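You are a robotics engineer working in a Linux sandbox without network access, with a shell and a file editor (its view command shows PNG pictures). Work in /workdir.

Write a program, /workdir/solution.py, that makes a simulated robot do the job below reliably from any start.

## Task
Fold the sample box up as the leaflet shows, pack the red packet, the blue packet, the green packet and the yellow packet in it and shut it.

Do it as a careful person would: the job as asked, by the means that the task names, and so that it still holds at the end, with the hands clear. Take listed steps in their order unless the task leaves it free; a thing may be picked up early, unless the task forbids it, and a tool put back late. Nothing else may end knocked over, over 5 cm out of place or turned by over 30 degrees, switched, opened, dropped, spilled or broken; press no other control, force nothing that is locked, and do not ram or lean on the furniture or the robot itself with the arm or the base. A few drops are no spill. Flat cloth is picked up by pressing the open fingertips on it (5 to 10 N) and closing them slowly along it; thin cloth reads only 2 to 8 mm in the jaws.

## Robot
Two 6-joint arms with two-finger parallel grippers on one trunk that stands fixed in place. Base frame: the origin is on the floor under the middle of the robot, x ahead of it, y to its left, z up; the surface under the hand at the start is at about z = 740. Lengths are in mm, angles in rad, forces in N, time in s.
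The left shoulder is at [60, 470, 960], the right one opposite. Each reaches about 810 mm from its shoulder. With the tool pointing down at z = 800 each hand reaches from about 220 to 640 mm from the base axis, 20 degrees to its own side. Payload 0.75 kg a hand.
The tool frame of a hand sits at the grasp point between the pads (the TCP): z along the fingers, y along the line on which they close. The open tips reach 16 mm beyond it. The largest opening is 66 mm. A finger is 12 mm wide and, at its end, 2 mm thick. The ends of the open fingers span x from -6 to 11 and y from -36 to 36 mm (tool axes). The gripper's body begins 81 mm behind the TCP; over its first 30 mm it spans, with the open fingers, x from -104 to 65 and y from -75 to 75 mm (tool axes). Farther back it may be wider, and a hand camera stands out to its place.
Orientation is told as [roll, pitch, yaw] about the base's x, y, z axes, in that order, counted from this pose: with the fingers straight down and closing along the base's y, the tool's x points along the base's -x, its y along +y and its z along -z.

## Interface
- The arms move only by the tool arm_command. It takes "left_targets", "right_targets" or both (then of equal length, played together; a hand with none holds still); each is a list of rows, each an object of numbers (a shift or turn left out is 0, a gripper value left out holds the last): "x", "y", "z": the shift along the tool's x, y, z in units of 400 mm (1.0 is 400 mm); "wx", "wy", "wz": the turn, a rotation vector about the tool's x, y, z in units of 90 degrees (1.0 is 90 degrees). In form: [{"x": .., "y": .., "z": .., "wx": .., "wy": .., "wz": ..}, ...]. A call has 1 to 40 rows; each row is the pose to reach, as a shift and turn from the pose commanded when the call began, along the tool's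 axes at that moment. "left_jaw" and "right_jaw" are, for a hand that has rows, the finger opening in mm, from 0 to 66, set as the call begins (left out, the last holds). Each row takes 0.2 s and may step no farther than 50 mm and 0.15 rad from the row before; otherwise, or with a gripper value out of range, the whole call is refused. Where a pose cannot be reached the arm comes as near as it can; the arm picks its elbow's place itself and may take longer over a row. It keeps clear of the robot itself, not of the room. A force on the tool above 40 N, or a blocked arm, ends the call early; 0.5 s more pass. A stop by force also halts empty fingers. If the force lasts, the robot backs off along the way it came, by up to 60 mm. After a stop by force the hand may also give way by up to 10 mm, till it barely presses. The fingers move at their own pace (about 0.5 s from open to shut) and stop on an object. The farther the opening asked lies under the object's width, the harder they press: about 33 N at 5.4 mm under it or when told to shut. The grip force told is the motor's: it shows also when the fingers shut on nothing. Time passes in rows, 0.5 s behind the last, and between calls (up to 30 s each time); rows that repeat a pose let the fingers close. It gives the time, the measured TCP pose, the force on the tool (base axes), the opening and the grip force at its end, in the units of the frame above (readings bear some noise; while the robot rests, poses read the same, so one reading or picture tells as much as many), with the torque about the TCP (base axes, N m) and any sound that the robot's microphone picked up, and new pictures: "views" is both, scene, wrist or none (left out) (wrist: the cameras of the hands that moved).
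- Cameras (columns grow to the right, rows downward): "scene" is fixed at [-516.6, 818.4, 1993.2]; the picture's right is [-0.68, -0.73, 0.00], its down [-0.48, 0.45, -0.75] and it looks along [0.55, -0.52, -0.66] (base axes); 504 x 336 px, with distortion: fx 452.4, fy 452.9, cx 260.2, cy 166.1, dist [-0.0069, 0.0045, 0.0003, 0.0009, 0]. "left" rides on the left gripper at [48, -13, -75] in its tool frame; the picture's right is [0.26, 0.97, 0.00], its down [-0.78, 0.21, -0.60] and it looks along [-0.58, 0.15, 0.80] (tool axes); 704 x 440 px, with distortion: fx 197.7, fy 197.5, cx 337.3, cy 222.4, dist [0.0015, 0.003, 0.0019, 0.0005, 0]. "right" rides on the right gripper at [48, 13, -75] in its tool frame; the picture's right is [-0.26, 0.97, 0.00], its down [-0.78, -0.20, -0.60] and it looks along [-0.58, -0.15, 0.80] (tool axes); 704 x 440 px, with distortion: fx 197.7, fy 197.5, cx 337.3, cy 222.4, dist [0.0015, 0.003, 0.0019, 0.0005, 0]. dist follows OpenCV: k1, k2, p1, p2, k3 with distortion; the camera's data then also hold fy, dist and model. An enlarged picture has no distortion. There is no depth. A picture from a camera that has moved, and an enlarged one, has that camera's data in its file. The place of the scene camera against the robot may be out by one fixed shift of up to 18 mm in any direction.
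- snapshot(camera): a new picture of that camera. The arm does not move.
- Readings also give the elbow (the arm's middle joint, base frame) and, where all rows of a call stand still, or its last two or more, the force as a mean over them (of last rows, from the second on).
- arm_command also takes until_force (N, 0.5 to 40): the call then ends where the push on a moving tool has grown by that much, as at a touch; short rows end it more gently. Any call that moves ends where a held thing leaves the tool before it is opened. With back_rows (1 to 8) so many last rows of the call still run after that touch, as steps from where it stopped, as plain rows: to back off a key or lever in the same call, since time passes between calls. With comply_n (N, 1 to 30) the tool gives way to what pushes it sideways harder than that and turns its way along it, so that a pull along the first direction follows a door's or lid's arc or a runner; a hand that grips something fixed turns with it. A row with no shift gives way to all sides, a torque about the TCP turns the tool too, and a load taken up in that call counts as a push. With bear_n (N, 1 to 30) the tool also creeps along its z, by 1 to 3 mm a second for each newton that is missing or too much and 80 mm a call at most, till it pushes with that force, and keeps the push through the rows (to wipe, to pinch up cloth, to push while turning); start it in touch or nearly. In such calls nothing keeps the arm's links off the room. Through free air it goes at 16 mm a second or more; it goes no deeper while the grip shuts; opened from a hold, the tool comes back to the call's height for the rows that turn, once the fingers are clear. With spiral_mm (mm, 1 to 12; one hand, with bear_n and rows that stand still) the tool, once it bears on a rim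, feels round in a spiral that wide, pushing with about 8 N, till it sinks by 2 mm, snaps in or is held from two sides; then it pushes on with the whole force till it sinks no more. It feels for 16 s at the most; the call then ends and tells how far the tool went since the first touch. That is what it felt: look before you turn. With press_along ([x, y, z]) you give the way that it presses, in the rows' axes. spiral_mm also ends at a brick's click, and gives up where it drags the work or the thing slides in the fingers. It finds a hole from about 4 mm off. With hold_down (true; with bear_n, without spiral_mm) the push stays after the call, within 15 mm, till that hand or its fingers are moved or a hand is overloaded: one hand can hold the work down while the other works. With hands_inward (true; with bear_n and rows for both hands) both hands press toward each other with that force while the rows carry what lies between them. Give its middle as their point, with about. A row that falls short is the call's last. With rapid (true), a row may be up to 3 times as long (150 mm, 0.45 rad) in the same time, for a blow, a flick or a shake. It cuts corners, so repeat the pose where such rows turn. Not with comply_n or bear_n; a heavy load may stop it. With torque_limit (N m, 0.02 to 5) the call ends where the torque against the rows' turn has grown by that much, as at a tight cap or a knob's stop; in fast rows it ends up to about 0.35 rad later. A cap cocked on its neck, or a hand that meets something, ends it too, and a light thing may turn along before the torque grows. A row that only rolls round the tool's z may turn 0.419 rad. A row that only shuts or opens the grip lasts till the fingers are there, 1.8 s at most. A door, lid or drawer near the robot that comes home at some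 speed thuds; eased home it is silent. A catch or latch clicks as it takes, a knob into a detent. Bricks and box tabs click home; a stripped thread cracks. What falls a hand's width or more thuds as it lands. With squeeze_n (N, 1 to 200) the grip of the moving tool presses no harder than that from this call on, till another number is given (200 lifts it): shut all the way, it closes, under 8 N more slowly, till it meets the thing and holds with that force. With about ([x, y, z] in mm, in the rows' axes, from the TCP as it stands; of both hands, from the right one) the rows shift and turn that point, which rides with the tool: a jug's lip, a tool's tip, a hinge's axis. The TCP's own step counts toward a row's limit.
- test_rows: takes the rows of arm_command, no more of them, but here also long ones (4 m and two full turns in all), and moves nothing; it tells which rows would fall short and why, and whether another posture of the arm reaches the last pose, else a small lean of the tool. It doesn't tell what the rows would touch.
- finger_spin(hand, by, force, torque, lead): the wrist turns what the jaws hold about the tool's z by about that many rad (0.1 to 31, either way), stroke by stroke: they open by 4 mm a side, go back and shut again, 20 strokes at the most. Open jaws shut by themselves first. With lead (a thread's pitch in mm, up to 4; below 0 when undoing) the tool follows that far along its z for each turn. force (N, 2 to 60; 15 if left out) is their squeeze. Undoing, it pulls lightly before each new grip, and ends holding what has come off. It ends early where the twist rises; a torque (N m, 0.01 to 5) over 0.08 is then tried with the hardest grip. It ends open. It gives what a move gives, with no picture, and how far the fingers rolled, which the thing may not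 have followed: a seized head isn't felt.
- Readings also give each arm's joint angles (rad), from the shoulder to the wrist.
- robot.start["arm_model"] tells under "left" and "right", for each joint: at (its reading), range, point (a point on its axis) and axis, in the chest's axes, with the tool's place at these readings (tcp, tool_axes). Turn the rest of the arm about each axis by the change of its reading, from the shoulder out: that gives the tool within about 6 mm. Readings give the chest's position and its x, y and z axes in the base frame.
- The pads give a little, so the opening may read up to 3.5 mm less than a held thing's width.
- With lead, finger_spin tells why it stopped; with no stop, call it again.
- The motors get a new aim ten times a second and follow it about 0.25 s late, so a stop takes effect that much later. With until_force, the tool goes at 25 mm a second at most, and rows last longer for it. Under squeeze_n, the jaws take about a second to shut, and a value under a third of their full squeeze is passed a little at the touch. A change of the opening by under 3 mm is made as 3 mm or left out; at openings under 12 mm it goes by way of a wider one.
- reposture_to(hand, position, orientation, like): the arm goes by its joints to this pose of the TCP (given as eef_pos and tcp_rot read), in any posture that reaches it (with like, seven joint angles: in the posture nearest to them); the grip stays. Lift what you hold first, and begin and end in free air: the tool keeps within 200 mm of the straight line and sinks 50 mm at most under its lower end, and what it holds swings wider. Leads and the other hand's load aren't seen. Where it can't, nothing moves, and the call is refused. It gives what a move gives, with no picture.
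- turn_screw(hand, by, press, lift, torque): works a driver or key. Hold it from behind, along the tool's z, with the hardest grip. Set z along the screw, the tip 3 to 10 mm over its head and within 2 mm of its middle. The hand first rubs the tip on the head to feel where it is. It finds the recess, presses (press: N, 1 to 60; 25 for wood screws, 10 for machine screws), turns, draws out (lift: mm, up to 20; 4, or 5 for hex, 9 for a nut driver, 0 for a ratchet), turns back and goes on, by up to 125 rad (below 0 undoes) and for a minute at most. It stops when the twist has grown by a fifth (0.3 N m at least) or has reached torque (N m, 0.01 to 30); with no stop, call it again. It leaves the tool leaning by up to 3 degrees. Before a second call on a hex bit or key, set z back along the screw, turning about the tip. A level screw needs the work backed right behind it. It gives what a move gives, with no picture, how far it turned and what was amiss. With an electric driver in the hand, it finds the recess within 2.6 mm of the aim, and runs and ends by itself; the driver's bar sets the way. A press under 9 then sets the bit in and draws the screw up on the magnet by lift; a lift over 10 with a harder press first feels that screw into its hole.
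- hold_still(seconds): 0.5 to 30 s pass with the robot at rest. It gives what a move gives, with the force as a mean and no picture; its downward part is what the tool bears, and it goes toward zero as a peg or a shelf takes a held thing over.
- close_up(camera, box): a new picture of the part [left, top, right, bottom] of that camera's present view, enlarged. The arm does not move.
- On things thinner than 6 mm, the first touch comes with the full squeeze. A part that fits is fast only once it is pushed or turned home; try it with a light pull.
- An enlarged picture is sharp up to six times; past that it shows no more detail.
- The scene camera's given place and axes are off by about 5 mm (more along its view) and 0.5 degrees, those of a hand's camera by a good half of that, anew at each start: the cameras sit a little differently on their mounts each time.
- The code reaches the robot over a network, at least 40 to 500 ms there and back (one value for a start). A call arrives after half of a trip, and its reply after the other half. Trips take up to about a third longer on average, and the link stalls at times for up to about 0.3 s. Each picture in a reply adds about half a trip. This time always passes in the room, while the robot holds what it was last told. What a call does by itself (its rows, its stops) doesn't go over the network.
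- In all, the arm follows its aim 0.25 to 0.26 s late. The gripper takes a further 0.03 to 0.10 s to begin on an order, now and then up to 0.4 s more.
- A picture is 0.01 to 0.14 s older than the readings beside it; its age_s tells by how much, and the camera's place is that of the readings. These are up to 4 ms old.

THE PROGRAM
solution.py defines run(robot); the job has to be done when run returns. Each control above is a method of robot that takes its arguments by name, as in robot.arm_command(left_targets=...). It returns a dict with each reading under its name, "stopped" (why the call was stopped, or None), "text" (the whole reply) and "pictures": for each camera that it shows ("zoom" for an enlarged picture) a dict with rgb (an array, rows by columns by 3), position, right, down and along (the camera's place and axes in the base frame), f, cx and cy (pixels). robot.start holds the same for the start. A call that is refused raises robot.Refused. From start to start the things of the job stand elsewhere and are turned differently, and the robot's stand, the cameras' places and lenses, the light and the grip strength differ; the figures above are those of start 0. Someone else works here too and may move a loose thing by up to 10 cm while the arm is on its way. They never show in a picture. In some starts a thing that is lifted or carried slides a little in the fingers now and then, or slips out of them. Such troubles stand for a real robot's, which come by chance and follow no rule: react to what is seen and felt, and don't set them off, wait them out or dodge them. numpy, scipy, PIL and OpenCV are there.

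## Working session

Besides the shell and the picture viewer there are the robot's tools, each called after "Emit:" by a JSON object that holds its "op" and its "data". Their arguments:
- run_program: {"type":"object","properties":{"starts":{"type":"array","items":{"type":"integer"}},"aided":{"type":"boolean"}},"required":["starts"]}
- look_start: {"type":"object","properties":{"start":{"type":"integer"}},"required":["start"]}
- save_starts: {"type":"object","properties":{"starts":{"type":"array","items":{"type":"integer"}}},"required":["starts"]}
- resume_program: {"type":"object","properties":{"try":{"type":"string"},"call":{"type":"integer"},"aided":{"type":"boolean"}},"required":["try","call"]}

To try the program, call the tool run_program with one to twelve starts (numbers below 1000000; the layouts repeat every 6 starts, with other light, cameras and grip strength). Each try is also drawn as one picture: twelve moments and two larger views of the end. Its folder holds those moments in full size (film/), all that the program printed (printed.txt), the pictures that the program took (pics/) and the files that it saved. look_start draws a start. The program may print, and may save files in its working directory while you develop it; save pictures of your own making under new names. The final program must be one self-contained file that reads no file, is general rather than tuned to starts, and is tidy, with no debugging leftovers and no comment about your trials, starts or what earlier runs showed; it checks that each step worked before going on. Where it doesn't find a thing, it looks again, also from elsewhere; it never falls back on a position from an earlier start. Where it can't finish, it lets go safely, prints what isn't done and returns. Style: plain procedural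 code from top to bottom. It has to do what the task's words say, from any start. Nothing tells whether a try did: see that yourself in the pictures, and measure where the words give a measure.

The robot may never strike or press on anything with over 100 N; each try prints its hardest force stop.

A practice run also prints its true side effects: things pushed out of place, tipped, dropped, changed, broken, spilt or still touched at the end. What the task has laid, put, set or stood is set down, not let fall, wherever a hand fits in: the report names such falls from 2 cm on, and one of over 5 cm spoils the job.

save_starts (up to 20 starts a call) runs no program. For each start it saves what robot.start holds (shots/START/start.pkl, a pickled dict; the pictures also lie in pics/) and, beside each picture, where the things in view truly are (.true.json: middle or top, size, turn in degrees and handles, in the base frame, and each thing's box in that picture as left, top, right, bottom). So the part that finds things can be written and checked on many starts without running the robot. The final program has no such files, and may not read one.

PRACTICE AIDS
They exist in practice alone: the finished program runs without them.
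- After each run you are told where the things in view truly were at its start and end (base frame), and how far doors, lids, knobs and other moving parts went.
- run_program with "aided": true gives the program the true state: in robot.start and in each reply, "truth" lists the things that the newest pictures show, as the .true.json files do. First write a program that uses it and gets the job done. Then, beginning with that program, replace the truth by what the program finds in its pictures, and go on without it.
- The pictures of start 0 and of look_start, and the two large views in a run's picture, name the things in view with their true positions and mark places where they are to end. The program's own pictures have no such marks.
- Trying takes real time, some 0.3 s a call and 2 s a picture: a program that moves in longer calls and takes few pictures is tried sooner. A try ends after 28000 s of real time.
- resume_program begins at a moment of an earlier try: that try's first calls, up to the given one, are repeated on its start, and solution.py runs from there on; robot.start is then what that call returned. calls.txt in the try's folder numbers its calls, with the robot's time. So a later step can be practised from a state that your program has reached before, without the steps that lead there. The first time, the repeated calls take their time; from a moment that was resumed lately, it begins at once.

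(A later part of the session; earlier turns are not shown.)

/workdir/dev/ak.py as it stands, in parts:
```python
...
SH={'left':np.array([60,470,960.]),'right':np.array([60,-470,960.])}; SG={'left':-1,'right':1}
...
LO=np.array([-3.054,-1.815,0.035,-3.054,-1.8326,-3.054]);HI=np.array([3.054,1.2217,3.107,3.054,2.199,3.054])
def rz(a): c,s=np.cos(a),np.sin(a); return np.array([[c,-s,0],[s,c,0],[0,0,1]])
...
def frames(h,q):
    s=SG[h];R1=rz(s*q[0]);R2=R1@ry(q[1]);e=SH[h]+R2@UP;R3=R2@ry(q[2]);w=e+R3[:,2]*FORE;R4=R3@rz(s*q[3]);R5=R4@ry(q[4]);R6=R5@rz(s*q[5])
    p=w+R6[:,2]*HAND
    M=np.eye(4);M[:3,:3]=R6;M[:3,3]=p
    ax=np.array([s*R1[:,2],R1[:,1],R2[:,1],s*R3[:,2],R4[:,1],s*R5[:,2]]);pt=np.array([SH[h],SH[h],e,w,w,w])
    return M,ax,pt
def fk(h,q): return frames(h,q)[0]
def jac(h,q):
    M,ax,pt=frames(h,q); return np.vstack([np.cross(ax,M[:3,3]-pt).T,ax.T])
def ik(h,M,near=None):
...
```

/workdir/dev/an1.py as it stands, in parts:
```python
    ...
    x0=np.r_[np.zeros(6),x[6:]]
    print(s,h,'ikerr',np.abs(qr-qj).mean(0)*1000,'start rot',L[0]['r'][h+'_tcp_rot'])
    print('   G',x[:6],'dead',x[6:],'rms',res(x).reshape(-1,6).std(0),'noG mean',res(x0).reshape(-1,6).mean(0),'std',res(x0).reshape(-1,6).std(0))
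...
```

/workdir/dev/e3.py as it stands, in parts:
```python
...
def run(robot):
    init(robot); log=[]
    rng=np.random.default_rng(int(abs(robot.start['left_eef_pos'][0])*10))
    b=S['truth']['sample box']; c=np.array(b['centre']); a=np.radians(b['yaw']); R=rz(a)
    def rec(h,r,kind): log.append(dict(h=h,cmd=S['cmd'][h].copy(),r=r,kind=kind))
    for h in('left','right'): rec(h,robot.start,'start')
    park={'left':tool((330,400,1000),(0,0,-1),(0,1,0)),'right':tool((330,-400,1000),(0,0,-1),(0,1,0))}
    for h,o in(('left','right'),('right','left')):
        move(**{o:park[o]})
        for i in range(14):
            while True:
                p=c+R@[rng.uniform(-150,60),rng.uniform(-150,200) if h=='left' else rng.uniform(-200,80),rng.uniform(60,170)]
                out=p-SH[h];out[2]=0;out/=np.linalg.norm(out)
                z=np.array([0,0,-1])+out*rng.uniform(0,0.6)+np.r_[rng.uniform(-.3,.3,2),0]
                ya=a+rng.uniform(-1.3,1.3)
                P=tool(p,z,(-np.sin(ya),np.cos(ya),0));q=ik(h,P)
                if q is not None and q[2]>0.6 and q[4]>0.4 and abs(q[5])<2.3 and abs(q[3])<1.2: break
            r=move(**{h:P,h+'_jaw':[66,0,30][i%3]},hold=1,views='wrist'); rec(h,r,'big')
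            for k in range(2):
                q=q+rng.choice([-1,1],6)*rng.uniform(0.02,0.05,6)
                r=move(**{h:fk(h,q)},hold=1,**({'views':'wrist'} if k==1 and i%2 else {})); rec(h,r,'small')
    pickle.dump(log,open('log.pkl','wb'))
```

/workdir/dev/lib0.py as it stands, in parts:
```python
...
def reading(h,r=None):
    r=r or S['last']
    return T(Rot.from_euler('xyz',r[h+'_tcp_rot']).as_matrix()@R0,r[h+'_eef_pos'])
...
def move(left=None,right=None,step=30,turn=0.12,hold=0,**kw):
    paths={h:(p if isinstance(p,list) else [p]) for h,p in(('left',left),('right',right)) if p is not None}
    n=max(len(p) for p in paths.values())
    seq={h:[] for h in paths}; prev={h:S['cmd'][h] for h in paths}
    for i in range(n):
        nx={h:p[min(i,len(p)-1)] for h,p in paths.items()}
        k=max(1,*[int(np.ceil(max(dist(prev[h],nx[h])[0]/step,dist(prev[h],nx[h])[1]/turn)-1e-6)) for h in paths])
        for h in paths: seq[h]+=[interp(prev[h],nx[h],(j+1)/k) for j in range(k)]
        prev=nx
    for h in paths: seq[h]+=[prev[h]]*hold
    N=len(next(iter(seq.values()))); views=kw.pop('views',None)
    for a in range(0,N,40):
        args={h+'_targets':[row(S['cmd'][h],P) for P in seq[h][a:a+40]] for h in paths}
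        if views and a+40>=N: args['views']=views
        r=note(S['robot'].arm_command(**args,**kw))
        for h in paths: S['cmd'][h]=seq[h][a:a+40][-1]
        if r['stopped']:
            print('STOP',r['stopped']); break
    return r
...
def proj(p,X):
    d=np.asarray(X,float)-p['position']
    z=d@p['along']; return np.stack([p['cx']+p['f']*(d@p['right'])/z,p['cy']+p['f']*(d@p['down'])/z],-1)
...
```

```bash
cd /workdir
cat > dev/vis.py <<'E'
import numpy as np, cv2
from scipy.spatial.transform import Rotation as Rot
from ak import rz
TABLE=740.; HALF=1.5
def mirror(pts): return [(-x,y) for x,y in pts][::-1]
def both(pts): return pts+mirror(pts)
PANELS={'base':(None,(0,0),(1,0),both([(101.5,-81.5),(101.5,81.5)])),
 'front':('base',(0,-81.5),(-1,0),both([(103,-131.5),(103,-81.5)])),
 'top':('front',(0,-131.5),(-1,0),both([(99,-138),(99,-131.5)])),
 'inner':('top',(0,-138),(-1,0),both([(96,-187.5),(98.7,-138)])),
 'back':('base',(0,81.5),(1,0),both([(101.5,81.5),(101.5,132)])),
 'lid':('back',(0,132),(1,0),both([(97,132),(97,284.5)])),
 'tuck':('lid',(0,284.5),(1,0),both([(91.7,284.5),(80.3,326)]))}
for s,n in((1,'+'),(-1,'-')):
    f=(lambda p:p) if s>0 else mirror
    PANELS['side'+n]=('base',(s*101.5,0),(0,-s),f([(101.5,-79),(151.7,-79),(151.7,79),(101.5,79)]))
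    PANELS['fear'+n]=('side'+n,(0,-78.5),(-1,0),f([(104.7,-139),(139.5,-139),(149.5,-119.3),(149.5,-78.5),(104.7,-78.5)]))
    PANELS['bear'+n]=('side'+n,(0,78.5),(1,0),f([(104.7,78.5),(149.5,78.5),(149.5,115.8),(139.3,135.5),(104.7,135.5)]))
    PANELS['wing'+n]=('lid',(s*97,0),(0,-s),f([(97,138),(105.7,139.7),(113.3,144.7),(122,154.4),(131.2,168.3),(139,184.2),(139,261.3),(97,277.8)]))
NAMES=list(PANELS); FOLDS=NAMES[1:]
def chain(n): return [] if n=='base' else chain(PANELS[n][0])+[n]
def T(R,p):
    M=np.eye(4);M[:3,:3]=R;M[:3,3]=p;return M
def turn(axis,angle,about):
    R=Rot.from_rotvec(np.asarray(axis,float)*angle).as_matrix();return T(R,about-R@about)
def boxframe(pose): return T(rz(pose[2]),[pose[0],pose[1],TABLE+HALF])
def panel_frames(pose,ang):
    F={'base':boxframe(pose)}
    for n in FOLDS:
        par,pv,ax,_=PANELS[n];F[n]=F[par]@turn([*ax,0],np.radians(ang.get(n,0)),np.array([*pv,0.]))
    return F
def cut_edges():
    E=[]
    def inside(p,n): return cv2.pointPolygonTest(np.float32(PANELS[n][3]),(float(p[0]),float(p[1])),False)>=0
    for n in NAMES:
        P=np.array(PANELS[n][3],float)
        for a,b in zip(P,np.roll(P,-1,0)):
            L=np.linalg.norm(b-a);t=(b-a)/L;out=np.array([t[1],-t[0]]);k=max(1,int(L/4))
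            for f in (np.arange(k)+.5)/k:
                p=a+(b-a)*f
                if n=='inner' and p[1]<-187 and 37<abs(p[0])<76:
                    if not 41<abs(p[0])<71: continue
                    p=p+[0,-3.2]
                nb=[m for m in NAMES if m!=n and inside(p+out*0.8,m)]
                E.append((NAMES.index(n),*p,*out,NAMES.index(nb[0]) if nb else -1))
    for s in(1,-1):
        for x in np.arange(41,72,4.): E+= [(0,s*x,-73.4,0,-1,-1),(0,s*x,-77.7,0,1,-1)]
        E+=[(0,s*37.5,-75.5,s,0,-1),(0,s*74.2,-75.5,-s,0,-1)]
    return np.array(E)
EDGES=cut_edges()
def cam_of(p): return T(np.column_stack([p['right'],p['down'],p['along']]),p['position'])
def ortho(M):
    M=M.copy();M[:3,:3]=Rot.from_matrix(M[:3,:3]).as_matrix();return M
def project(p,C,X):
    Y=(X-C[:3,3])@C[:3,:3];z=np.maximum(Y[...,2],1e-3);x=Y[...,0]/z;y=Y[...,1]/z
    if 'dist' in p:
        k1,k2,p1,p2,k3=p['dist'];r=np.minimum(x*x+y*y,9);g=1+r*(k1+r*(k2+r*k3))
        x,y=x*g+2*p1*x*y+p2*(r+2*x*x),y*g+p1*(r+2*y*y)+2*p2*x*y
    return np.stack([p['cx']+p['f']*x,p['cy']+p.get('fy',p['f'])*y],-1),Y
def hidden(F,eye,X,own):
    hid=np.zeros(len(X),bool)
    for i,n in enumerate(NAMES):
        I=np.linalg.inv(F[n]);e=I[:3,:3]@eye+I[:3,3];Y=X@I[:3,:3].T+I[:3,3]
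        lv=np.sign(e[2])*HALF
        t=(e[2]-lv)/(e[2]-Y[:,2]+1e-9);Q=e[:2]+t[:,None]*(Y[:,:2]-e[:2])
        P=np.array(PANELS[n][3],float);D=np.roll(P,-1,0)-P;N=np.column_stack([D[:,1],-D[:,0]])/np.linalg.norm(D,axis=1)[:,None]
        ins=(((Q[:,None]-P)*N).sum(-1)<1.0).all(1)
        hid|=ins&(t>0)&((Y[:,2]-lv)*np.sign(e[2])<-1.0)&(own!=i)
    return hid
def edge_points(F,eye):
    k=EDGES[:,0].astype(int);M=np.array([F[n] for n in NAMES])[k]
    side=np.sign(((eye-M[:,:3,3])*M[:,:3,2]).sum(1))
    X=np.einsum('nij,nj->ni',M[:,:3,:3],np.column_stack([EDGES[:,1:3],side*HALF]))+M[:,:3,3]
    O=np.einsum('nij,nj->ni',M[:,:3,:2],EDGES[:,3:5])
    return k,X,O,M[:,:3,2]
def features(p):
    if 'feat' not in p:
        im=cv2.GaussianBlur(p['rgb'].astype(np.float32),(0,0),0.7)
        sm=cv2.GaussianBlur(im,(0,0),1.0)
        p['feat']=np.dstack([im[...,0],(sm[...,0]-sm[...,1])/(sm[...,0]+sm[...,1]+8),(sm[...,0]-sm[...,2])/(sm[...,0]+sm[...,2]+8)])
    return p['feat']
def draw(p,C,pose,ang,scale=1,extra=None):
    im=cv2.resize(p['rgb'],None,fx=scale,fy=scale,interpolation=cv2.INTER_CUBIC)
    F=panel_frames(pose,ang);k,X,O,Nn=edge_points(F,C[:3,3]);v=~hidden(F,C[:3,3],X,k);u,Y=project(p,C,X)
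    for a,ok,z,cr in zip(u,v,Y[:,2],EDGES[:,5]):
        if ok and z>10 and abs(a).max()<3000: cv2.circle(im,tuple(int(x) for x in (a+.5)*scale),1,(255,255,0) if cr<0 else (0,255,255),-1)
    if extra is not None:
        for a in extra: cv2.circle(im,tuple(int(x) for x in (a+.5)*scale),1,(255,0,255),-1)
    return im
def match(p,C,F,reach,strict):
    k,X,O,Nn=edge_points(F,C[:3,3]);u,Y=project(p,C,X);Tn=np.cross(Nn,O)
    t=project(p,C,X+Tn)[0]-u;n=np.column_stack([t[:,1],-t[:,0]]);n/=np.linalg.norm(n,axis=1)[:,None]+1e-9
    n*=np.sign(((project(p,C,X+O)[0]-u)*n).sum(1))[:,None]
    H,W=p['rgb'].shape[:2]
    ok=(Y[:,2]>25)&(u[:,0]>4)&(u[:,0]<W-5)&(u[:,1]>4)&(u[:,1]<H-5)&(EDGES[:,5]<0)
    ok[ok]=~hidden(F,C[:3,3],X[ok],k[ok])
    k,X,u,n=k[ok],X[ok],u[ok],n[ok]
    if not len(k): return k,X,u,n
    s=np.arange(-reach-5,reach+5.1,1.0);G=(u[:,None]+s[None,:,None]*n[:,None]).astype(np.float32)
    P=cv2.remap(features(p),G[...,0],G[...,1],cv2.INTER_LINEAR,borderMode=cv2.BORDER_REPLICATE)
    R=P[...,0];g=np.zeros_like(R);g[:,1:-1]=R[:,:-2]-R[:,2:]
    c=slice(5,-5);card=(P[:,2:-8,1]>0.06)&(P[:,2:-8,2]>0.17);teal=np.minimum(P[:,8:-2,1],P[:,10:,1])<-0.04
    peak=(g[:,c]>=g[:,4:-6])&(g[:,c]>g[:,6:-4])&(g[:,c]>0.12*R[:,3:-7])&card
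    if strict: peak&=teal
    cost=np.where(peak,np.abs(s[c]),1e9);j=cost.argmin(1);good=cost.min(1)<1e8;j+=5;i=np.arange(len(j))
    a,b,d=g[i,j-1],g[i,j],g[i,j+1];off=s[j]+0.5*(a-d)/np.minimum(a-2*b+d,-1e-6)
    return k[good],X[good],(u+off[:,None]*n)[good],n[good]
def fit_cam(p,C,pose,ang,sched):
    F=panel_frames(pose,ang);C0=C.copy();x=np.zeros(6);W0=np.diag(1/np.array([12.]*3+[0.07]*3)**2)
    for reach,strict in sched:
        k,X,U,n=match(p,C,F,reach,strict)
        if len(k)<10: return C,0,9,None,U
        for it in range(4):
            u,Y=project(p,C,X);r=((u-U)*n).sum(1)
            gc=np.column_stack([n[:,0],n[:,1],-(n[:,0]*Y[:,0]+n[:,1]*Y[:,1])/Y[:,2]])*(p['f']/Y[:,2])[:,None];gw=gc@C[:3,:3].T
            J=np.column_stack([-gw,-np.cross(X-C[:3,3],gw)])
            sc=max(reach/3/(1+it*.5),0.5);w=1/(1+(r/sc)**2)**2/sc**2
            Hh=J.T@(J*w[:,None])+W0;dx=-np.linalg.solve(Hh,J.T@(w*r)+W0@x);x+=dx
            C=T(Rot.from_rotvec(x[3:]).as_matrix()@C0[:3,:3],C0[:3,3]+x[:3])
    inl=np.abs(r)<1.0
    return C,inl.sum(),inl.mean(),Hh,U[inl]
E
cat > dev/an3.py <<'E'
import sys,pickle;sys.path.insert(0,'/workdir/dev')
from lib0 import reading,Image
from ak import *
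from vis import *
np.set_printoptions(precision=1,suppress=True,linewidth=200)
POSE={1:(413.5,0,np.radians(1.9)),2:(459.3,32,np.radians(0.2)),3:(424,-20,np.radians(-5.7))}
out=[];ims=[]
for s in(1,2,3):
  log=pickle.load(open(f'runs/006_start{s}/log.pkl','rb'))
  for l in log:
    h=l['h']
    if h not in l['r']['pictures']: continue
    p=l['r']['pictures'][h];C0=ortho(cam_of(p))
    C,n,fr,Hh,U=fit_cam(p,C0,POSE[s],{},[(30,1),(20,1),(12,1),(8,1),(5,1),(3,0),(2,0)])
    A=reading(h,l['r']);At=C@np.linalg.inv(C0)@A
    q=ik(h,A,np.array(l['r'][h+'_joint angles'])[[0,1,3,4,5,6]])
    out.append(dict(s=s,h=h,A=A,C0=C0,C=C,n=n,fr=fr,H=Hh,q=q,kind=l['kind'],cmd=l['cmd'],w=l['r'][h+'_width']))
    if s==2: print(s,h,l['kind'][:2],n,round(fr,2),'dTCP',At[:3,3]-A[:3,3],'rot',np.degrees(Rot.from_matrix(At[:3,:3]@A[:3,:3].T).as_rotvec()),q)
    if s==2 and len(out)%8==0: ims.append(draw(p,C,POSE[s],{},1))
pickle.dump(out,open('dev/fits.pkl','wb'))
Image.fromarray(np.vstack([np.hstack(ims[:2]),np.hstack(ims[2:4])])).save('dev/m.png')
E
time python3 dev/an3.py
```

```text
2 left st 427 0.98 dTCP [ 1.3  0.6 -0.2] rot [-0.8 -0.1 -0.6] [1.  0.8 0.6 0.  1.7 1. ]
2 right st 215 0.93 dTCP [-2.1  4.3  2.4] rot [ 4.5 -0.1  2.2] [ 0.4  0.1  1.6 -0.   1.4  0.4]
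2 left bi 336 0.97 dTCP [ 0.   0.8 -0.1] rot [-0.6  0.1 -0.5] [ 1.1  0.6  1.3 -0.3  1.2  1.3]
2 left bi 114 0.99 dTCP [ 1.4 -2.4 -0.5] rot [-0.7 -0.1 -0.6] [ 0.8  0.8  1.2 -0.4  1.1  0.1]
2 left sm 134 0.99 dTCP [ 1.6 -1.9 -0.2] rot [-0.7 -0.1 -0.6] [ 0.8  0.8  1.2 -0.3  1.   0. ]
2 left bi 207 0.97 dTCP [ 1.8 -1.7 -0.2] rot [-0.9 -0.3 -0.4] [ 0.8  0.5  1.6 -0.2  1.   0.2]
2 left bi 292 0.98 dTCP [-0.5  1.6 -0.7] rot [-0.5 -0.1 -0.5] [ 0.9  0.9  0.9 -0.2  1.2  1.5]
2 left sm 261 0.98 dTCP [ 0.   1.6 -0.4] rot [-0.5 -0.  -0.5] [ 1.   0.9  0.8 -0.2  1.1  1.5]
2 left bi 223 0.97 dTCP [ 3.1 -0.8 -0.8] rot [-0.8 -0.5  0. ] [0.9 0.7 1.3 0.2 1.1 0.3]
2 left bi 274 0.96 dTCP [1.8 0.2 1.3] rot [-0.6  0.  -0.4] [ 1.1  0.7  1.1 -0.1  1.   0.9]
2 left sm 256 0.94 dTCP [2.2 0.7 1.4] rot [-0.6 -0.1 -0.4] [ 1.1  0.7  1.  -0.1  1.   1. ]
2 left bi 323 0.94 dTCP [ 2.9  0.3 -0.5] rot [-0.6 -0.8  0. ] [0.7 0.2 2.1 0.2 0.7 0.2]
2 left bi 272 0.95 dTCP [2.6 0.8 1. ] rot [-0.5 -0.8  0.1] [0.7 0.2 2.  0.1 0.5 0.2]
2 left sm 178 0.89 dTCP [2.6 1.  0.6] rot [-0.4 -0.8  0.1] [0.7 0.2 1.9 0.2 0.5 0.3]
2 left bi 290 0.99 dTCP [ 2.6  1.1 -0.3] rot [-0.6 -0.6  0. ] [0.8 0.5 1.6 0.3 0.7 0.6]
2 left bi 195 0.97 dTCP [ 2.3 -0.6  1.6] rot [-0.6 -0.5 -0.2] [ 0.8  0.8  1.1 -0.1  0.8  0.3]
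2 left sm 190 0.98 dTCP [ 1.8 -0.5  2.3] rot [-0.6 -0.5 -0.2] [ 0.8  0.8  1.1 -0.1  0.8  0.2]
2 left bi 106 0.93 dTCP [0.7 1.3 0.5] rot [-0.5 -0.6  0. ] [ 0.7  0.5  1.8 -0.1  0.5  0.7]
2 left bi 168 0.99 dTCP [ 1.6 -0.3  1.3] rot [-0.6 -0.4 -0.3] [ 0.9  0.6  1.5 -0.3  0.5  0.6]
2 left sm 209 0.97 dTCP [ 1.6 -0.1  1.5] rot [-0.6 -0.4 -0.3] [ 0.9  0.6  1.5 -0.3  0.6  0.6]
2 left bi 291 0.99 dTCP [-0.2  1.5 -0.3] rot [-0.8 -0.  -0.4] [0.9 0.9 0.8 0.1 1.4 1.5]
2 left bi 233 0.99 dTCP [ 0.4  2.7 -0.6] rot [-0.6 -0.3 -0.1] [0.8 0.5 1.5 0.3 1.  1.4]
2 left sm 267 0.99 dTCP [ 0.4  2.4 -1. ] rot [-0.6 -0.4 -0.1] [0.8 0.5 1.5 0.3 1.  1.4]
2 right bi 366 0.95 dTCP [-3.3  5.5  6.3] rot [ 4.  -0.4  0.1] [0.8 0.3 1.8 0.3 1.  0.4]
2 right bi 344 0.97 dTCP [-4.5  1.2  6.6] rot [2.9 0.4 0.7] [ 0.9  0.3  1.8 -0.1  0.7 -0. ]
2 right sm 271 0.99 dTCP [-5.7  1.4  4.6] rot [3.1 0.9 0.8] [ 0.9  0.4  1.8 -0.2  0.7 -0.1]
2 right bi 316 0.97 dTCP [-1.4  5.  11.8] rot [3.7 0.5 1.1] [1.  0.7 1.1 0.2 0.9 1.8]
2 right bi 308 0.97 dTCP [-9.1  4.2  2.7] rot [3.7 2.2 1.4] [ 1.   0.7  1.3 -0.2  1.2  0.3]
2 right sm 289 0.96 dTCP [-10.7   4.1   1.8] rot [3.4 2.7 1. ] [ 1.1  0.8  1.4 -0.2  1.1  0.3]
2 right bi 61 0.74 dTCP [2.5 8.6 1.8] rot [-0.1  4.1  2. ] [ 0.6  0.8  1.2  0.   1.2 -0.2]
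2 right bi 319 0.97 dTCP [-6.6  3.   6.4] rot [2.3 1.5 1.6] [ 1.2  0.8  1.1 -0.3  0.8  1.2]
2 right sm 318 0.95 dTCP [-5.8  3.1  7.2] rot [2.5 1.3 1.5] [ 1.2  0.8  1.  -0.2  0.8  1.2]
2 right bi 235 0.98 dTCP [-5.7  5.5  3.2] rot [4.8 0.8 1.2] [0.7 0.7 1.2 0.  1.3 0.4]
2 right bi 314 0.99 dTCP [ 0.9 -2.8  6.4] rot [ 3.3 -1.7 -0.1] [ 0.6  0.6  1.5  0.3  0.8 -0.9]
2 right sm 312 0.98 dTCP [ 0.7 -1.8  6.3] rot [ 3.4 -1.6 -0.1] [ 0.7  0.6  1.5  0.3  0.8 -0.9]
2 right bi 223 0.98 dTCP [-8.2  1.8  0.4] rot [2.2 1.8 1.2] [ 0.9  0.4  1.7 -0.6  0.7  1.2]
2 right bi 191 0.96 dTCP [-1.8  7.1  8.1] rot [4.4 0.9 1.1] [0.9 0.5 1.4 0.2 1.1 2.1]
2 right sm 323 0.97 dTCP [-1.3  6.2 10.4] rot [4.  0.7 1.5] [0.9 0.4 1.3 0.2 1.1 2. ]
2 right bi 222 0.99 dTCP [-0.8  1.8  9.4] rot [2.7 0.5 1.1] [ 0.9  0.7  1.2 -0.1  0.6  2.2]
2 right bi 159 0.98 dTCP [-7.   8.5  4.4] rot [3.8 2.5 1.7] [ 1.   0.7  1.2 -0.1  1.2  1.8]
2 right sm 173 0.96 dTCP [-6.7  7.3  4.2] rot [3.8 2.1 1.6] [ 1.   0.7  1.2 -0.1  1.2  1.8]
2 right bi 294 0.96 dTCP [-6.6  6.   3.8] rot [3.5 2.  2.4] [ 1.   0.7  1.  -0.2  1.3  1.4]
2 right bi 255 0.99 dTCP [-1.   6.  11.1] rot [3.7 0.5 0.4] [1.  0.7 1.3 0.2 0.8 1.5]
2 right sm 286 0.98 dTCP [-1.5  6.2 10.9] rot [3.8 0.4 0.6] [1.  0.6 1.3 0.3 0.9 1.5]
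real	0m6.138s
user	0m5.653s
sys	0m0.379s
```

View /workdir/dev/m.png

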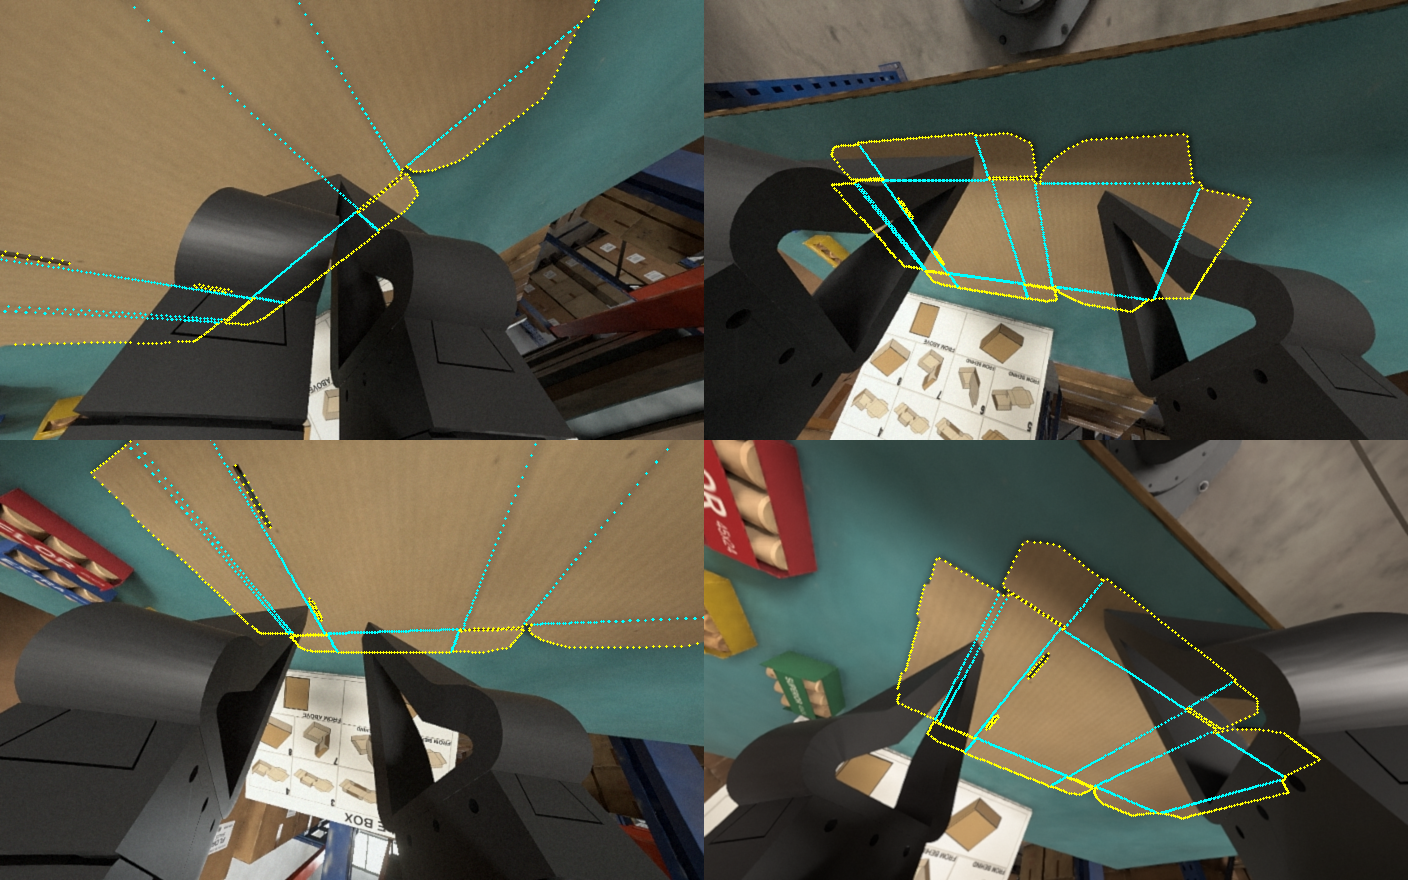

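```bash
cd /workdir && cat >> dev/ak.py <<'E'
def grav(h,q):
    M,ax,pt=frames(h,q)
    coms=[(0.6*pt[2]+0.4*pt[1],0.8,2),(0.5*(pt[2]+pt[3]),0.75,3),(pt[3]+M[:3,2]*90,0.8,6)]
    return np.array([sum(np.cross(c-pt[j],[0,0,-9.81*m])@ax[j]/1000 for c,m,n in coms if j<n) for j in range(6)])
E
cat > dev/an4.py <<'E'
import sys,pickle;sys.path.insert(0,'/workdir/dev')
from ak import *
from vis import *
from scipy.optimize import least_squares
np.set_printoptions(precision=1,suppress=True,linewidth=220)
out=pickle.load(open('dev/fits.pkl','rb'))
def E(v): return T(Rot.from_rotvec(v[3:6]/1000).as_matrix(),v[:3])
for s in(1,2,3):
 for h in('left','right'):
  L=[o for o in out if o['s']==s and o['h']==h and o['fr']>0.88 and o['n']>120]
  X=np.linalg.inv(L[0]['A'])@L[0]['C0']
  for o in L:
    o['tg']=grav(h,o['q']);qc=ik(h,o['cmd'],o['q'])
  def res(x,tcp=False):
    R=[]
    for o in L:
        A=fk(h,o['q']+(x[:6]+x[12:18]*o['tg'])/1000); P=np.array([430,0,740.]);G=E(x[18:24]);G[:3,3]+=P-G[:3,:3]@P
        C=G@A@X@E(x[6:12]); a=C@np.linalg.inv(X);b=o['C']@np.linalg.inv(X)
        R.append(np.r_[a[:3,3]-b[:3,3],Rot.from_matrix(a[:3,:3]@b[:3,:3].T).as_rotvec()*200])
    return np.array(R)
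  for name,sd in(('off+cam',np.r_[[40]*6,2,2,2,4,4,4,[1e-3]*6,2,2,1e-3,1e-3,1e-3,8]),('+grav',np.r_[[40]*6,2,2,2,4,4,4,1e-3,3,5,20,20,1e-3,2,2,1e-3,1e-3,1e-3,8]),('+base',np.r_[[40]*6,2,2,2,4,4,4,1e-3,3,5,20,20,1e-3,5,5,5,10,10,8])):
    x=least_squares(lambda x:np.r_[res(x*sd).ravel()/0.5,x],np.zeros(24),loss='soft_l1').x*sd
    print(s,h,len(L),name,'rms',res(x).std(0).round(1),'off',x[:6].round(0),'cam',x[6:12],'g',x[13:17],'base',x[18:])
E
time python3 dev/an4.py
```

```text
1 left 21 off+cam rms [0.3 0.2 0.4 0.2 0.5 0.2] off [ 17.   0.   3. -53.  -3.  33.] cam [-4.4 -1.1  2.6 -0.3 -2.9 -1.8] g [0. 0. 0. 0.] base [ 1.3 -2.7 -0.   0.   0.   0.9]
1 left 21 +grav rms [0.3 0.2 0.4 0.2 0.5 0.2] off [ 17.  -1.   4. -53.  -4.  33.] cam [-4.5 -1.2  2.8 -0.4 -2.9 -1.7] g [ 0.1 -0.1  2.5  2.2] base [ 1.3 -2.8 -0.   0.   0.   0.8]
1 left 21 +base rms [0.3 0.2 0.4 0.2 0.4 0.2] off [ 17.  -7.   5. -53.  -3.  34.] cam [-4.4 -1.1  2.7 -0.6 -3.1 -1.8] g [ 0.2 -0.  -0.1  1.8] base [ 0.7 -2.4 -3.1  3.4  2.9  0.6]
1 right 16 off+cam rms [0.8 0.7 0.2 0.2 0.6 0.4] off [ 20.   5.  -7. -60.  18. -37.] cam [ 1.3  2.9 -0.9  7.  -4.3 -3.8] g [-0.  0.  0.  0.] base [ 2.9  2.7  0.  -0.   0.   4.1]
1 right 16 +grav rms [0.8 0.7 0.2 0.3 0.6 0.4] off [ 20.   8. -12. -60.  19. -37.] cam [ 1.3  2.9 -0.9  7.1 -4.3 -3.8] g [-0.2  1.1  4.3  0.9] base [ 2.7  2.6  0.  -0.   0.   3.9]
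1 right 16 +base rms [0.8 0.6 0.2 0.2 0.5 0.4] off [ 20.   4. -15. -62.  18. -39.] cam [ 1.3  2.9 -0.9  5.8 -4.  -3.7] g [-0.4  2.1  1.8  0.8] base [ 1.5  1.2 -3.4 -4.5  7.   1.4]
2 left 20 off+cam rms [0.3 0.2 0.3 0.1 0.3 0.2] off [ -1.  -1.   1.  10. -13. -12.] cam [ 1.2  1.7  2.  -2.7  1.6  1.1] g [-0. -0.  0. -0.] base [-1.3  1.4 -0.  -0.   0.   1.8]
2 left 20 +grav rms [0.3 0.2 0.3 0.2 0.3 0.2] off [ -1.  -0.   2.  10. -13. -13.] cam [ 1.2  1.8  2.  -2.8  1.6  1. ] g [-0.  -0.3  0.2 -0.4] base [-1.4  1.4 -0.  -0.   0.   1.8]
2 left 20 +base rms [0.2 0.2 0.2 0.1 0.3 0.2] off [ -2.  -3.   2.   8. -12. -13.] cam [ 1.2  1.9  1.7 -3.   2.1  1.3] g [ 0.2 -0.7 -1.  -0.7] base [-2.2  1.1 -1.3 -0.4  2.1  1.5]
2 right 21 off+cam rms [0.7 0.8 0.9 0.3 0.4 0.3] off [-15.  -7.   0.  72. -35. -69.] cam [ 1.6 -2.  -2.7  0.7 -2.7 -3. ] g [-0. -0.  0. -0.] base [-3.8 -4.9  0.   0.   0.  -3. ]
2 right 21 +grav rms [0.7 0.8 0.9 0.3 0.3 0.4] off [-15.   3.  -4.  72. -34. -70.] cam [ 1.6 -1.7 -3.   0.1 -2.6 -3. ] g [-1.   0.5  2.5 -6.2] base [-4.1 -5.2  0.   0.   0.  -3.2]
2 right 21 +base rms [0.2 0.3 0.3 0.2 0.3 0.2] off [-17.  14.  -9.  62. -40. -69.] cam [ 1.1 -2.6 -1.7 -0.6 -3.7 -3.6] g [-0.6  0.4  3.7  2.3] base [-8.1 -3.3  7.1  9.3  6.6 -3.5]
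3 left 22 off+cam rms [0.3 0.4 0.3 0.3 0.3 0.3] off [ -9.  -5.   6.  31. -15. -22.] cam [ 0.8  3.5 -3.9 -5.3 -0.8 -0.5] g [ 0.  0. -0. -0.] base [-1.2  2.5  0.  -0.   0.  -1.2]
3 left 22 +grav rms [0.3 0.3 0.3 0.3 0.3 0.3] off [ -9.  -8.   3.  31. -15. -22.] cam [ 0.8  3.4 -3.8 -5.  -0.7 -0.5] g [ 0.3  1.3 -1.4  0.7] base [-1.1  2.4  0.  -0.   0.  -1.2]
3 left 22 +base rms [0.2 0.3 0.3 0.3 0.2 0.3] off [ -8.  -2.   0.  30. -17. -22.] cam [ 0.7  3.  -3.5 -5.8 -0.2 -0.1] g [0.  1.7 1.4 2.6] base [-1.1  2.3  2.6 -3.3  0.4 -0.4]
3 right 20 off+cam rms [0.2 0.4 0.6 0.2 0.4 0.3] off [ 11.   5.  -1. -16. -55.  94.] cam [ 0.1 -0.4 -0.5 -5.  -0.1  0.4] g [ 0.  0.  0. -0.] base [-7.5 -2.1  0.  -0.  -0.  -7.2]
3 right 20 +grav rms [0.3 0.4 0.4 0.1 0.3 0.3] off [ 12.  -7.   2. -16. -56.  95.] cam [ 0.1 -0.6 -0.1 -4.8 -0.2  0.3] g [ 1.1  0.4  7.6 -0.4] base [-6.6 -1.9  0.  -0.  -0.  -7.9]
3 right 20 +base rms [0.2 0.3 0.2 0.2 0.3 0.3] off [  8.   1.   2. -14. -57.  95.] cam [ 0.2 -0.9  0.7 -2.7  0.5  0.8] g [ 0.3 -0.   6.8  1.4] base [-8.6 -1.6  1.1 -4.  -2.1 -3.7]
real	0m18.660s
user	0m17.979s
sys	0m0.120s
```

```bash
cd /workdir
cat > dev/ctl.py <<'E'
import numpy as np, cv2, pickle
from PIL import Image
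from scipy.spatial.transform import Rotation as Rot
from ak import *
from vis import *
np.set_printoptions(precision=1,suppress=True,linewidth=220)
R0=np.diag([-1.,1,-1]); HANDS=('left','right'); TIP=16.
S={'truth':{},'ang':{},'n':0}; ARM={h:{} for h in HANDS}
inv=np.linalg.inv
def twist(v,about=np.zeros(3)):
    R=Rot.from_rotvec(v[3:6]).as_matrix();return T(R,v[:3]+about-R@about)
def diff(A,B): return np.r_[A[:3,3]-B[:3,3],Rot.from_matrix(A[:3,:3]@B[:3,:3].T).as_rotvec()]
def shift(x=0,y=0,z=0): return T(np.eye(3),[x,y,z])
def reading(h,r=None):
    r=r or S['last'];return T(Rot.from_euler('xyz',r[h+'_tcp_rot']).as_matrix()@R0,r[h+'_eef_pos'])
def joints(h,r=None):
    r=r or S['last'];q=np.array(r[h+'_joint angles'])[[0,1,3,4,5,6]]
    J=jac(h,q)*np.r_[[1/0.1]*3,[1/0.0004]*3][:,None];e=diff(reading(h,r),fk(h,q))*np.r_[[1/0.1]*3,[1/0.0004]*3]
    return q+np.linalg.solve(J.T@J+np.eye(6)/0.0007**2,J.T@e)
def note(r):
    if 'left_eef_pos' in r: S['last']=r
    for t in r.get('truth',[]) or []: S['truth'][t['name']]=dict(t,t=S['last']['t'])
    return r
CAL_SD=np.r_[.025,.012,.012,.06,.04,.06,2.5,2.5,2.5,.004,.004,.004,15,15,4,.006,.006,.04]
MID=np.array([430,0,740.])
def true_pose(h,q,cal=None):
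    cal=ARM[h]['cal'] if cal is None else cal
    return twist(cal[12:],MID)@fk(h,q+cal[:6])
def cam_pose(h,q,cal=None):
    cal=ARM[h]['cal'] if cal is None else cal
    return true_pose(h,q,cal)@ARM[h]['mount']@twist(cal[6:12])
def motor(h,M,near):
    cal=ARM[h]['cal'];q=ik(h,inv(twist(cal[12:],MID))@M,None if near is None else near+cal[:6])
    return None if q is None else q-cal[:6]
def tip_pose(h): return true_pose(h,joints(h))@shift(z=TIP)
def lag_features(h,q,s):
    J=jac(h,q);c=fk(h,q)[:3,3]-MID;K=np.eye(6);K[:3,3:]=np.cross(np.eye(3),c).T
    return np.hstack([np.diag(s),-np.diag(grav(h,q)),-np.linalg.solve(J.T@J+np.diag([1,1,1,.01,.01,.01])*1e-1,J.T@K) if False else -np.linalg.solve(J,K)])
def init(robot):
    S['robot']=robot;note(robot.start)
    for h in HANDS:
        A=ARM[h];q=joints(h);A['cal']=np.zeros(18);A['views']=[];A['s']=np.zeros(6);A['bias']=np.zeros(6);A['q']=q
        A['mount']=inv(reading(h))@ortho(cam_of(robot.start['pictures'][h]))
        A['lag']=np.r_[3.5,13,8,2,2,4.5,0,2.8,3,14,5,0,np.zeros(6)]/1000
        A['lagP']=np.diag(np.r_[1e-3,2e-3,2e-3,1e-3,1e-3,1.5e-3,1e-5,.5e-3,1e-3,5e-3,5e-3,1e-5,3,3,4,.004,.004,.004]**2)
        A['cmd']=fk(h,q-A['lag'][6:12]*grav(h,q));A['cmd'][:3,:3]=R0
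def command(h,q,s):
    A=ARM[h];return inv(twist(A['lag'][12:],MID))@fk(h,q+A['lag'][:6]*s-A['lag'][6:12]*grav(h,q)+A['bias'])
def learn_lag(h):
    A=ARM[h];q=joints(h);use=np.abs(A['s'])>0.99
    if q[2]<0.5 or abs(q[4])<0.25 or not use.any(): return
    e=(A['q']-q+A['bias'])[use];Hm=lag_features(h,q,A['s'])[use]
    R=np.diag((np.array([2,3,5,4,4,4])[use]/1000)**2);Sg=Hm@A['lagP']@Hm.T+R
    if e@np.linalg.solve(Sg,e)>40: return
    K=A['lagP']@Hm.T@inv(Sg);A['lag']=A['lag']+K@e;A['lagP']=A['lagP']-K@Hm@A['lagP']
def interp(A,B,f):
    d=diff(B,A);return T(Rot.from_rotvec(d[3:]*f).as_matrix()@A[:3,:3],A[:3,3]+d[:3]*f)
def row(A,B):
    D=inv(A)@B;w=Rot.from_matrix(D[:3,:3]).as_rotvec()/(np.pi/2);p=D[:3,3]/400
    return dict(zip(('x','y','z','wx','wy','wz'),[float(v) for v in np.r_[p,w]]))
def send(seq,views=None,**kw):
    N=len(next(iter(seq.values())))
    for a in range(0,N,40):
        args={h+'_targets':[row(ARM[h]['cmd'],P) for P in seq[h][a:a+40]] for h in seq}
        if views and a+40>=N: args['views']=views
        r=note(S['robot'].arm_command(**args,**kw))
        for h in seq: ARM[h]['cmd']=seq[h][a:a+40][-1]
        if r['stopped'] or 'short' in r['text']: print('STOP',r['stopped'],[l for l in r['text'].split('\n') if 'short' in l])
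        if r['stopped']:
            for h in seq:
                A=ARM[h];A['q']=joints(h);A['cmd']=inv(twist(A['lag'][12:],MID))@reading(h);A['lagP'][12:15,12:15]+=np.eye(3)*25
            break
    return r
def aimed(h): return true_pose(h,ARM[h]['q'])@shift(z=TIP)
def go(left=None,right=None,step=28,rate=0.1,hold=0,free=False,**kw):
    paths={h:(p if isinstance(p,list) else [p]) for h,p in(('left',left),('right',right)) if p is not None}
    n=max(len(p) for p in paths.values());seq={h:[] for h in paths};prev={h:aimed(h) for h in paths}
    for i in range(n):
        nx={h:p[min(i,len(p)-1)] for h,p in paths.items()};D=[diff(nx[h],prev[h]) for h in paths]
        k=max(1,*[int(np.ceil(max(np.linalg.norm(d[:3])/step,np.linalg.norm(d[3:])/rate)-1e-6)) for d in D])
        for h in paths:
            A=ARM[h]
            for j in range(k):
                M=interp(prev[h],nx[h],(j+1)/k);q=motor(h,M@shift(z=-TIP),A['q'])
                if q is None or (q<LO).any() or (q>HI).any(): raise RuntimeError(f'out of reach {h} {M[:3,3]} {q}')
                dq=q-A['q'];A['s']=np.clip(A['s']+dq/0.002,-1,1);A['bias']*=np.exp(-np.abs(dq).max()/0.3);A['q']=q
                seq[h].append(command(h,q,A['s']))
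        prev=nx
    for h in paths: seq[h]+=[seq[h][-1]]*hold
    r=send(seq,**kw)
    if free and not r['stopped']:
        for h in paths: learn_lag(h)
    return r
def settle(h,tol=1.0,tries=3):
    A=ARM[h]
    for i in range(tries):
        q=joints(h);e=A['q']-q;J=jac(h,q)
        if np.linalg.norm(J[:3]@e)<tol: break
        big=np.abs(e)*np.maximum(np.linalg.norm(J[:3],axis=0),100)>0.35*tol
        A['bias']+=np.where(big,e*np.where(np.sign(e)*A['s']>0.9,1,0.5),0);A['s']=np.where(big,np.sign(e),A['s'])
        send({h:[command(h,A['q'],A['s'])]*2})
    return i
def jaw(h,w,rows=3,**kw): return send({h:[ARM[h]['cmd']]*rows},**{h+'_jaw':w},**kw)
def tool(p,z,y):
    z=np.array(z,float);z/=np.linalg.norm(z);y=np.array(y,float);y-=z*(y@z);y/=np.linalg.norm(y)
    return T(np.column_stack([np.cross(y,z),y,z]),p)
def solve_cal(h):
    A=ARM[h];x=A['cal']/CAL_SD
    def res(x): return np.concatenate([L@diff(cam_pose(h,q,x*CAL_SD),C) for q,C,L in A['views']])
    for it in range(4):
        r=res(x);J=np.column_stack([(res(x+e*1e-3)-r)/1e-3 for e in np.eye(18)])
        w=np.repeat(1/(1+(r.reshape(-1,6)**2).sum(1)/(30 if it>1 else 1e9)),6)
        Hh=J.T@(J*w[:,None])+np.eye(18);x=x-np.linalg.solve(Hh,J.T@(w*r)+x)
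    A['cal']=x*CAL_SD;A['calP']=inv(Hh)*np.outer(CAL_SD,CAL_SD)
    return (res(x).reshape(-1,6)**2).sum(1)
def cal_view(h,r):
    A=ARM[h];p=r['pictures'][h];q=joints(h,r);C0=cam_pose(h,q)
    sched=[(30,1),(20,1),(12,1),(8,1),(5,1),(3,0),(2,0)]
    C,n,fr,Hh,U=fit_cam(p,C0,S['pose'],{},sched[0 if len(A['views'])<3 else 1:])
    if n>100 and fr>0.85:
        cov=inv(Hh)*9+np.diag([.2]*3+[.001]*3)**2
        A['views'].append((q,C,np.linalg.cholesky(inv(cov)).T));chi=solve_cal(h)
    d=diff(C,C0);print('cal',h,n,round(fr,2),d[:3],np.degrees(d[3:]),chi if n>100 and fr>0.85 else None)
def lean_out(h,p,deg):
    o=np.array(p)-SH[h];o[2]=0;o/=np.linalg.norm(o);return o*np.sin(np.radians(deg))+[0,0,-np.cos(np.radians(deg))]
def park(h): return tool((330,400*(1 if h=='left' else -1),960),(0,0,-1),(0,1,0))
def calibrate():
    B=boxframe(S['pose'])
    for h in HANDS: cal_view(h,S['robot'].start)
    for h,o,sy in(('left','right',1),('right','left',-1)):
        go(**{o:park(o)},free=True)
        for (x,y,z),ln,side,ya in(((-70,60,150),5,0,0),((-110,120,90),25,.3,-60),((-20,90,110),15,-.3,50),((20,0,130),40,0,-30),((-100,-20,100),10,.25,-85),((-60,50,70),35,-.25,25)):
            p=(B@[x,y*sy+(0 if sy>0 else -40),z,1])[:3]
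            for extra in range(0,60,5):
                zz=lean_out(h,p,ln+extra);zz=zz+side*sy*np.cross([0,0,1],lean_out(h,p,90));a=S['pose'][2]+np.radians(ya*sy)
                P=tool(p,zz,(-np.sin(a),np.cos(a),0));q=motor(h,P@shift(z=-TIP),None)
                if q is not None and q[2]>0.65: break
            r=go(**{h:P},free=True,hold=1,views='wrist');print('   err',diff(tip_pose(h),aimed(h))[:3]);cal_view(h,r)
        print(h,ARM[h]['cal'][:6]*1000,ARM[h]['cal'][6:9],ARM[h]['cal'][12:15],'lag',ARM[h]['lag'][:12]*1000,ARM[h]['lag'][12:15],ARM[h]['lag'][15:]*1000)
    go(right=park('right'),free=True)
# ---- development helpers
TN={'side-':'left side','side+':'right side','fear-':'left front ear','fear+':'right front ear','bear-':'left back ear','bear+':'right back ear','front':'front wall','top':'wall top','inner':'inner wall','back':'back wall','lid':'lid','tuck':'lid flap','wing-':'left lid wing','wing+':'right lid wing'}
def tang(): return {k:S['truth']['sample box '+v]['now'] for k,v in TN.items() if 'sample box '+v in S['truth']}
def tpose():
    b=S['truth']['sample box'];return np.array([*b['centre'][:2],np.radians(b['yaw'])])
def rep(tag,*hs):
    b=S['truth']['sample box'];B=inv(boxframe(S['pose']));t=S['last']['t']
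    s=f"{tag} t{t:.0f} box {b['centre']} {b['yaw']} tilt {b['tilt']} "+' '.join(f"{k}={v:.0f}"+('' if S['truth']['sample box '+TN[k]]['t']==t else '?') for k,v in tang().items() if abs(v)>0.9)
    for h in hs: s+=f" | {h[0]} tip {(B@tip_pose(h))[:3,3]} err {B[:3,:3]@diff(tip_pose(h),aimed(h))[:3]} F {B[:3,:3]@S['last'][h+'_force']} w {S['last'][h+'_width']}"
    snd=[l for l in S['last']['text'].split('\n') if 'sound' in l or 'click' in l or 'hear' in l]
    print(s,*snd)
def scene_at(X,half,name=None):
    p=S.get('scene') or S['robot'].start['pictures'].get('scene') or note(S['robot'].snapshot(camera='scene'))['pictures']['scene'];S['scene']={k:v for k,v in p.items() if k!='rgb'}
    (u,v),Y=project(p,cam_of(p),np.array(X,float));s=half*p['f']/Y[2]
    z=note(S['robot'].close_up(camera='scene',box=[int(b) for b in(max(0,u-1.5*s),max(0,v-s),min(504,u+1.5*s),min(336,v+s))]))['pictures']['zoom']
    S['n']+=1;im=z['rgb'].astype(float);im=np.clip(im*110/np.median(im),0,255).astype(np.uint8)
    cv2.putText(im,str(name),(5,20),0,0.6,(255,255,0),2);Image.fromarray(im).save(f"v{S['n']:03d}.png");return z
def shot(name,at=(0,0,20),half=170): return scene_at((boxframe(S['pose'])@[*at,1])[:3],half,name)
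def checkpoint(name):
    pickle.dump((ARM,{k:v for k,v in S.items() if k not in('robot','last')}),open(f'ck_{name}.pkl','wb'));print('checkpoint',name,'t',S['last']['t'],'call',getattr(S['robot'],'calls',None))
def restore(robot,path):
    a,s=pickle.load(open(path,'rb'));ARM.update(a);S.update(s);S['robot']=robot;S['n']=0;note(robot.start)
def bt(p,z,y): return boxframe(S['pose'])@tool(p,z,y)
E
cat > dev/mont.py <<'E'
import sys,glob,numpy as np
from PIL import Image
d=sys.argv[1] if '/' in sys.argv[1] else sorted(glob.glob(f'/workdir/runs/{sys.argv[1]}*'))[-1]
cols=int(sys.argv[2]) if len(sys.argv)>2 else 3;w=int(sys.argv[3]) if len(sys.argv)>3 else 450
fs=sorted(glob.glob(d+'/v*.png'))
if len(sys.argv)>4: fs=[fs[i] for i in eval(sys.argv[4]) if i<len(fs)]
ims=[np.array(Image.open(f).convert('RGB').resize((w,w*2//3),Image.LANCZOS)) for f in fs]
while len(ims)%cols: ims.append(ims[0]*0)
Image.fromarray(np.vstack([np.hstack(ims[i:i+cols]) for i in range(0,len(ims),cols)])).save('/workdir/dev/m.png');print(d,len(fs))
E
cat > solution.py <<'E'
import sys; sys.path.insert(0,'/workdir/dev')
from ctl import *
def run(robot):
    init(robot);S['pose']=tpose()
    calibrate();checkpoint('cal')
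    # hold with left, lift near side with right
    H=bt((-40,50,40),(0.25,-0.45,-1),(1,0.5,0))
    go(left=H,left_jaw=0,free=True,hold=1);rep('L above','left');print(settle('left'));rep('settled','left')
    for z in(6,1.5,-2,-6,-10):
        go(left=bt((-40,50,z),(0.25,-0.45,-1),(1,0.5,0)),step=6,hold=1);rep(f'press {z}','left')
    P=lambda x,z:bt((x,-35,z),(0.45,0.3,-1),(-1,0,0))
    go(right=P(-165,60),right_jaw=0,free=True);go(right=P(-165,10),step=15,free=True);print(settle('right'));rep('R above','right');shot('above')
    go(right=P(-165,-3),step=5,hold=1);rep('down','right')
    go(right=P(-151,-3),step=3,hold=1);rep('touch','right');shot('touch',(-130,0,10),90)
    for th in(8,16,25,35,50,65,80,95,110,125):
        r=np.interp(th,[0,25,65],[49,48,38]);t=np.radians(th)
        go(right=P(-101.5-r*np.cos(t)-2,r*np.sin(t)-2),step=4);rep(f'arc {th}','right')
        if th in(25,80,125): shot(th,(-110,0,20),110)
    go(right=P(-130,45),step=6);rep('release','right');shot('rel')
    note(robot.hold_still(seconds=10));rep('10s')
    note(robot.hold_still(seconds=30));rep('40s')
E
```

```text
(no output)
```

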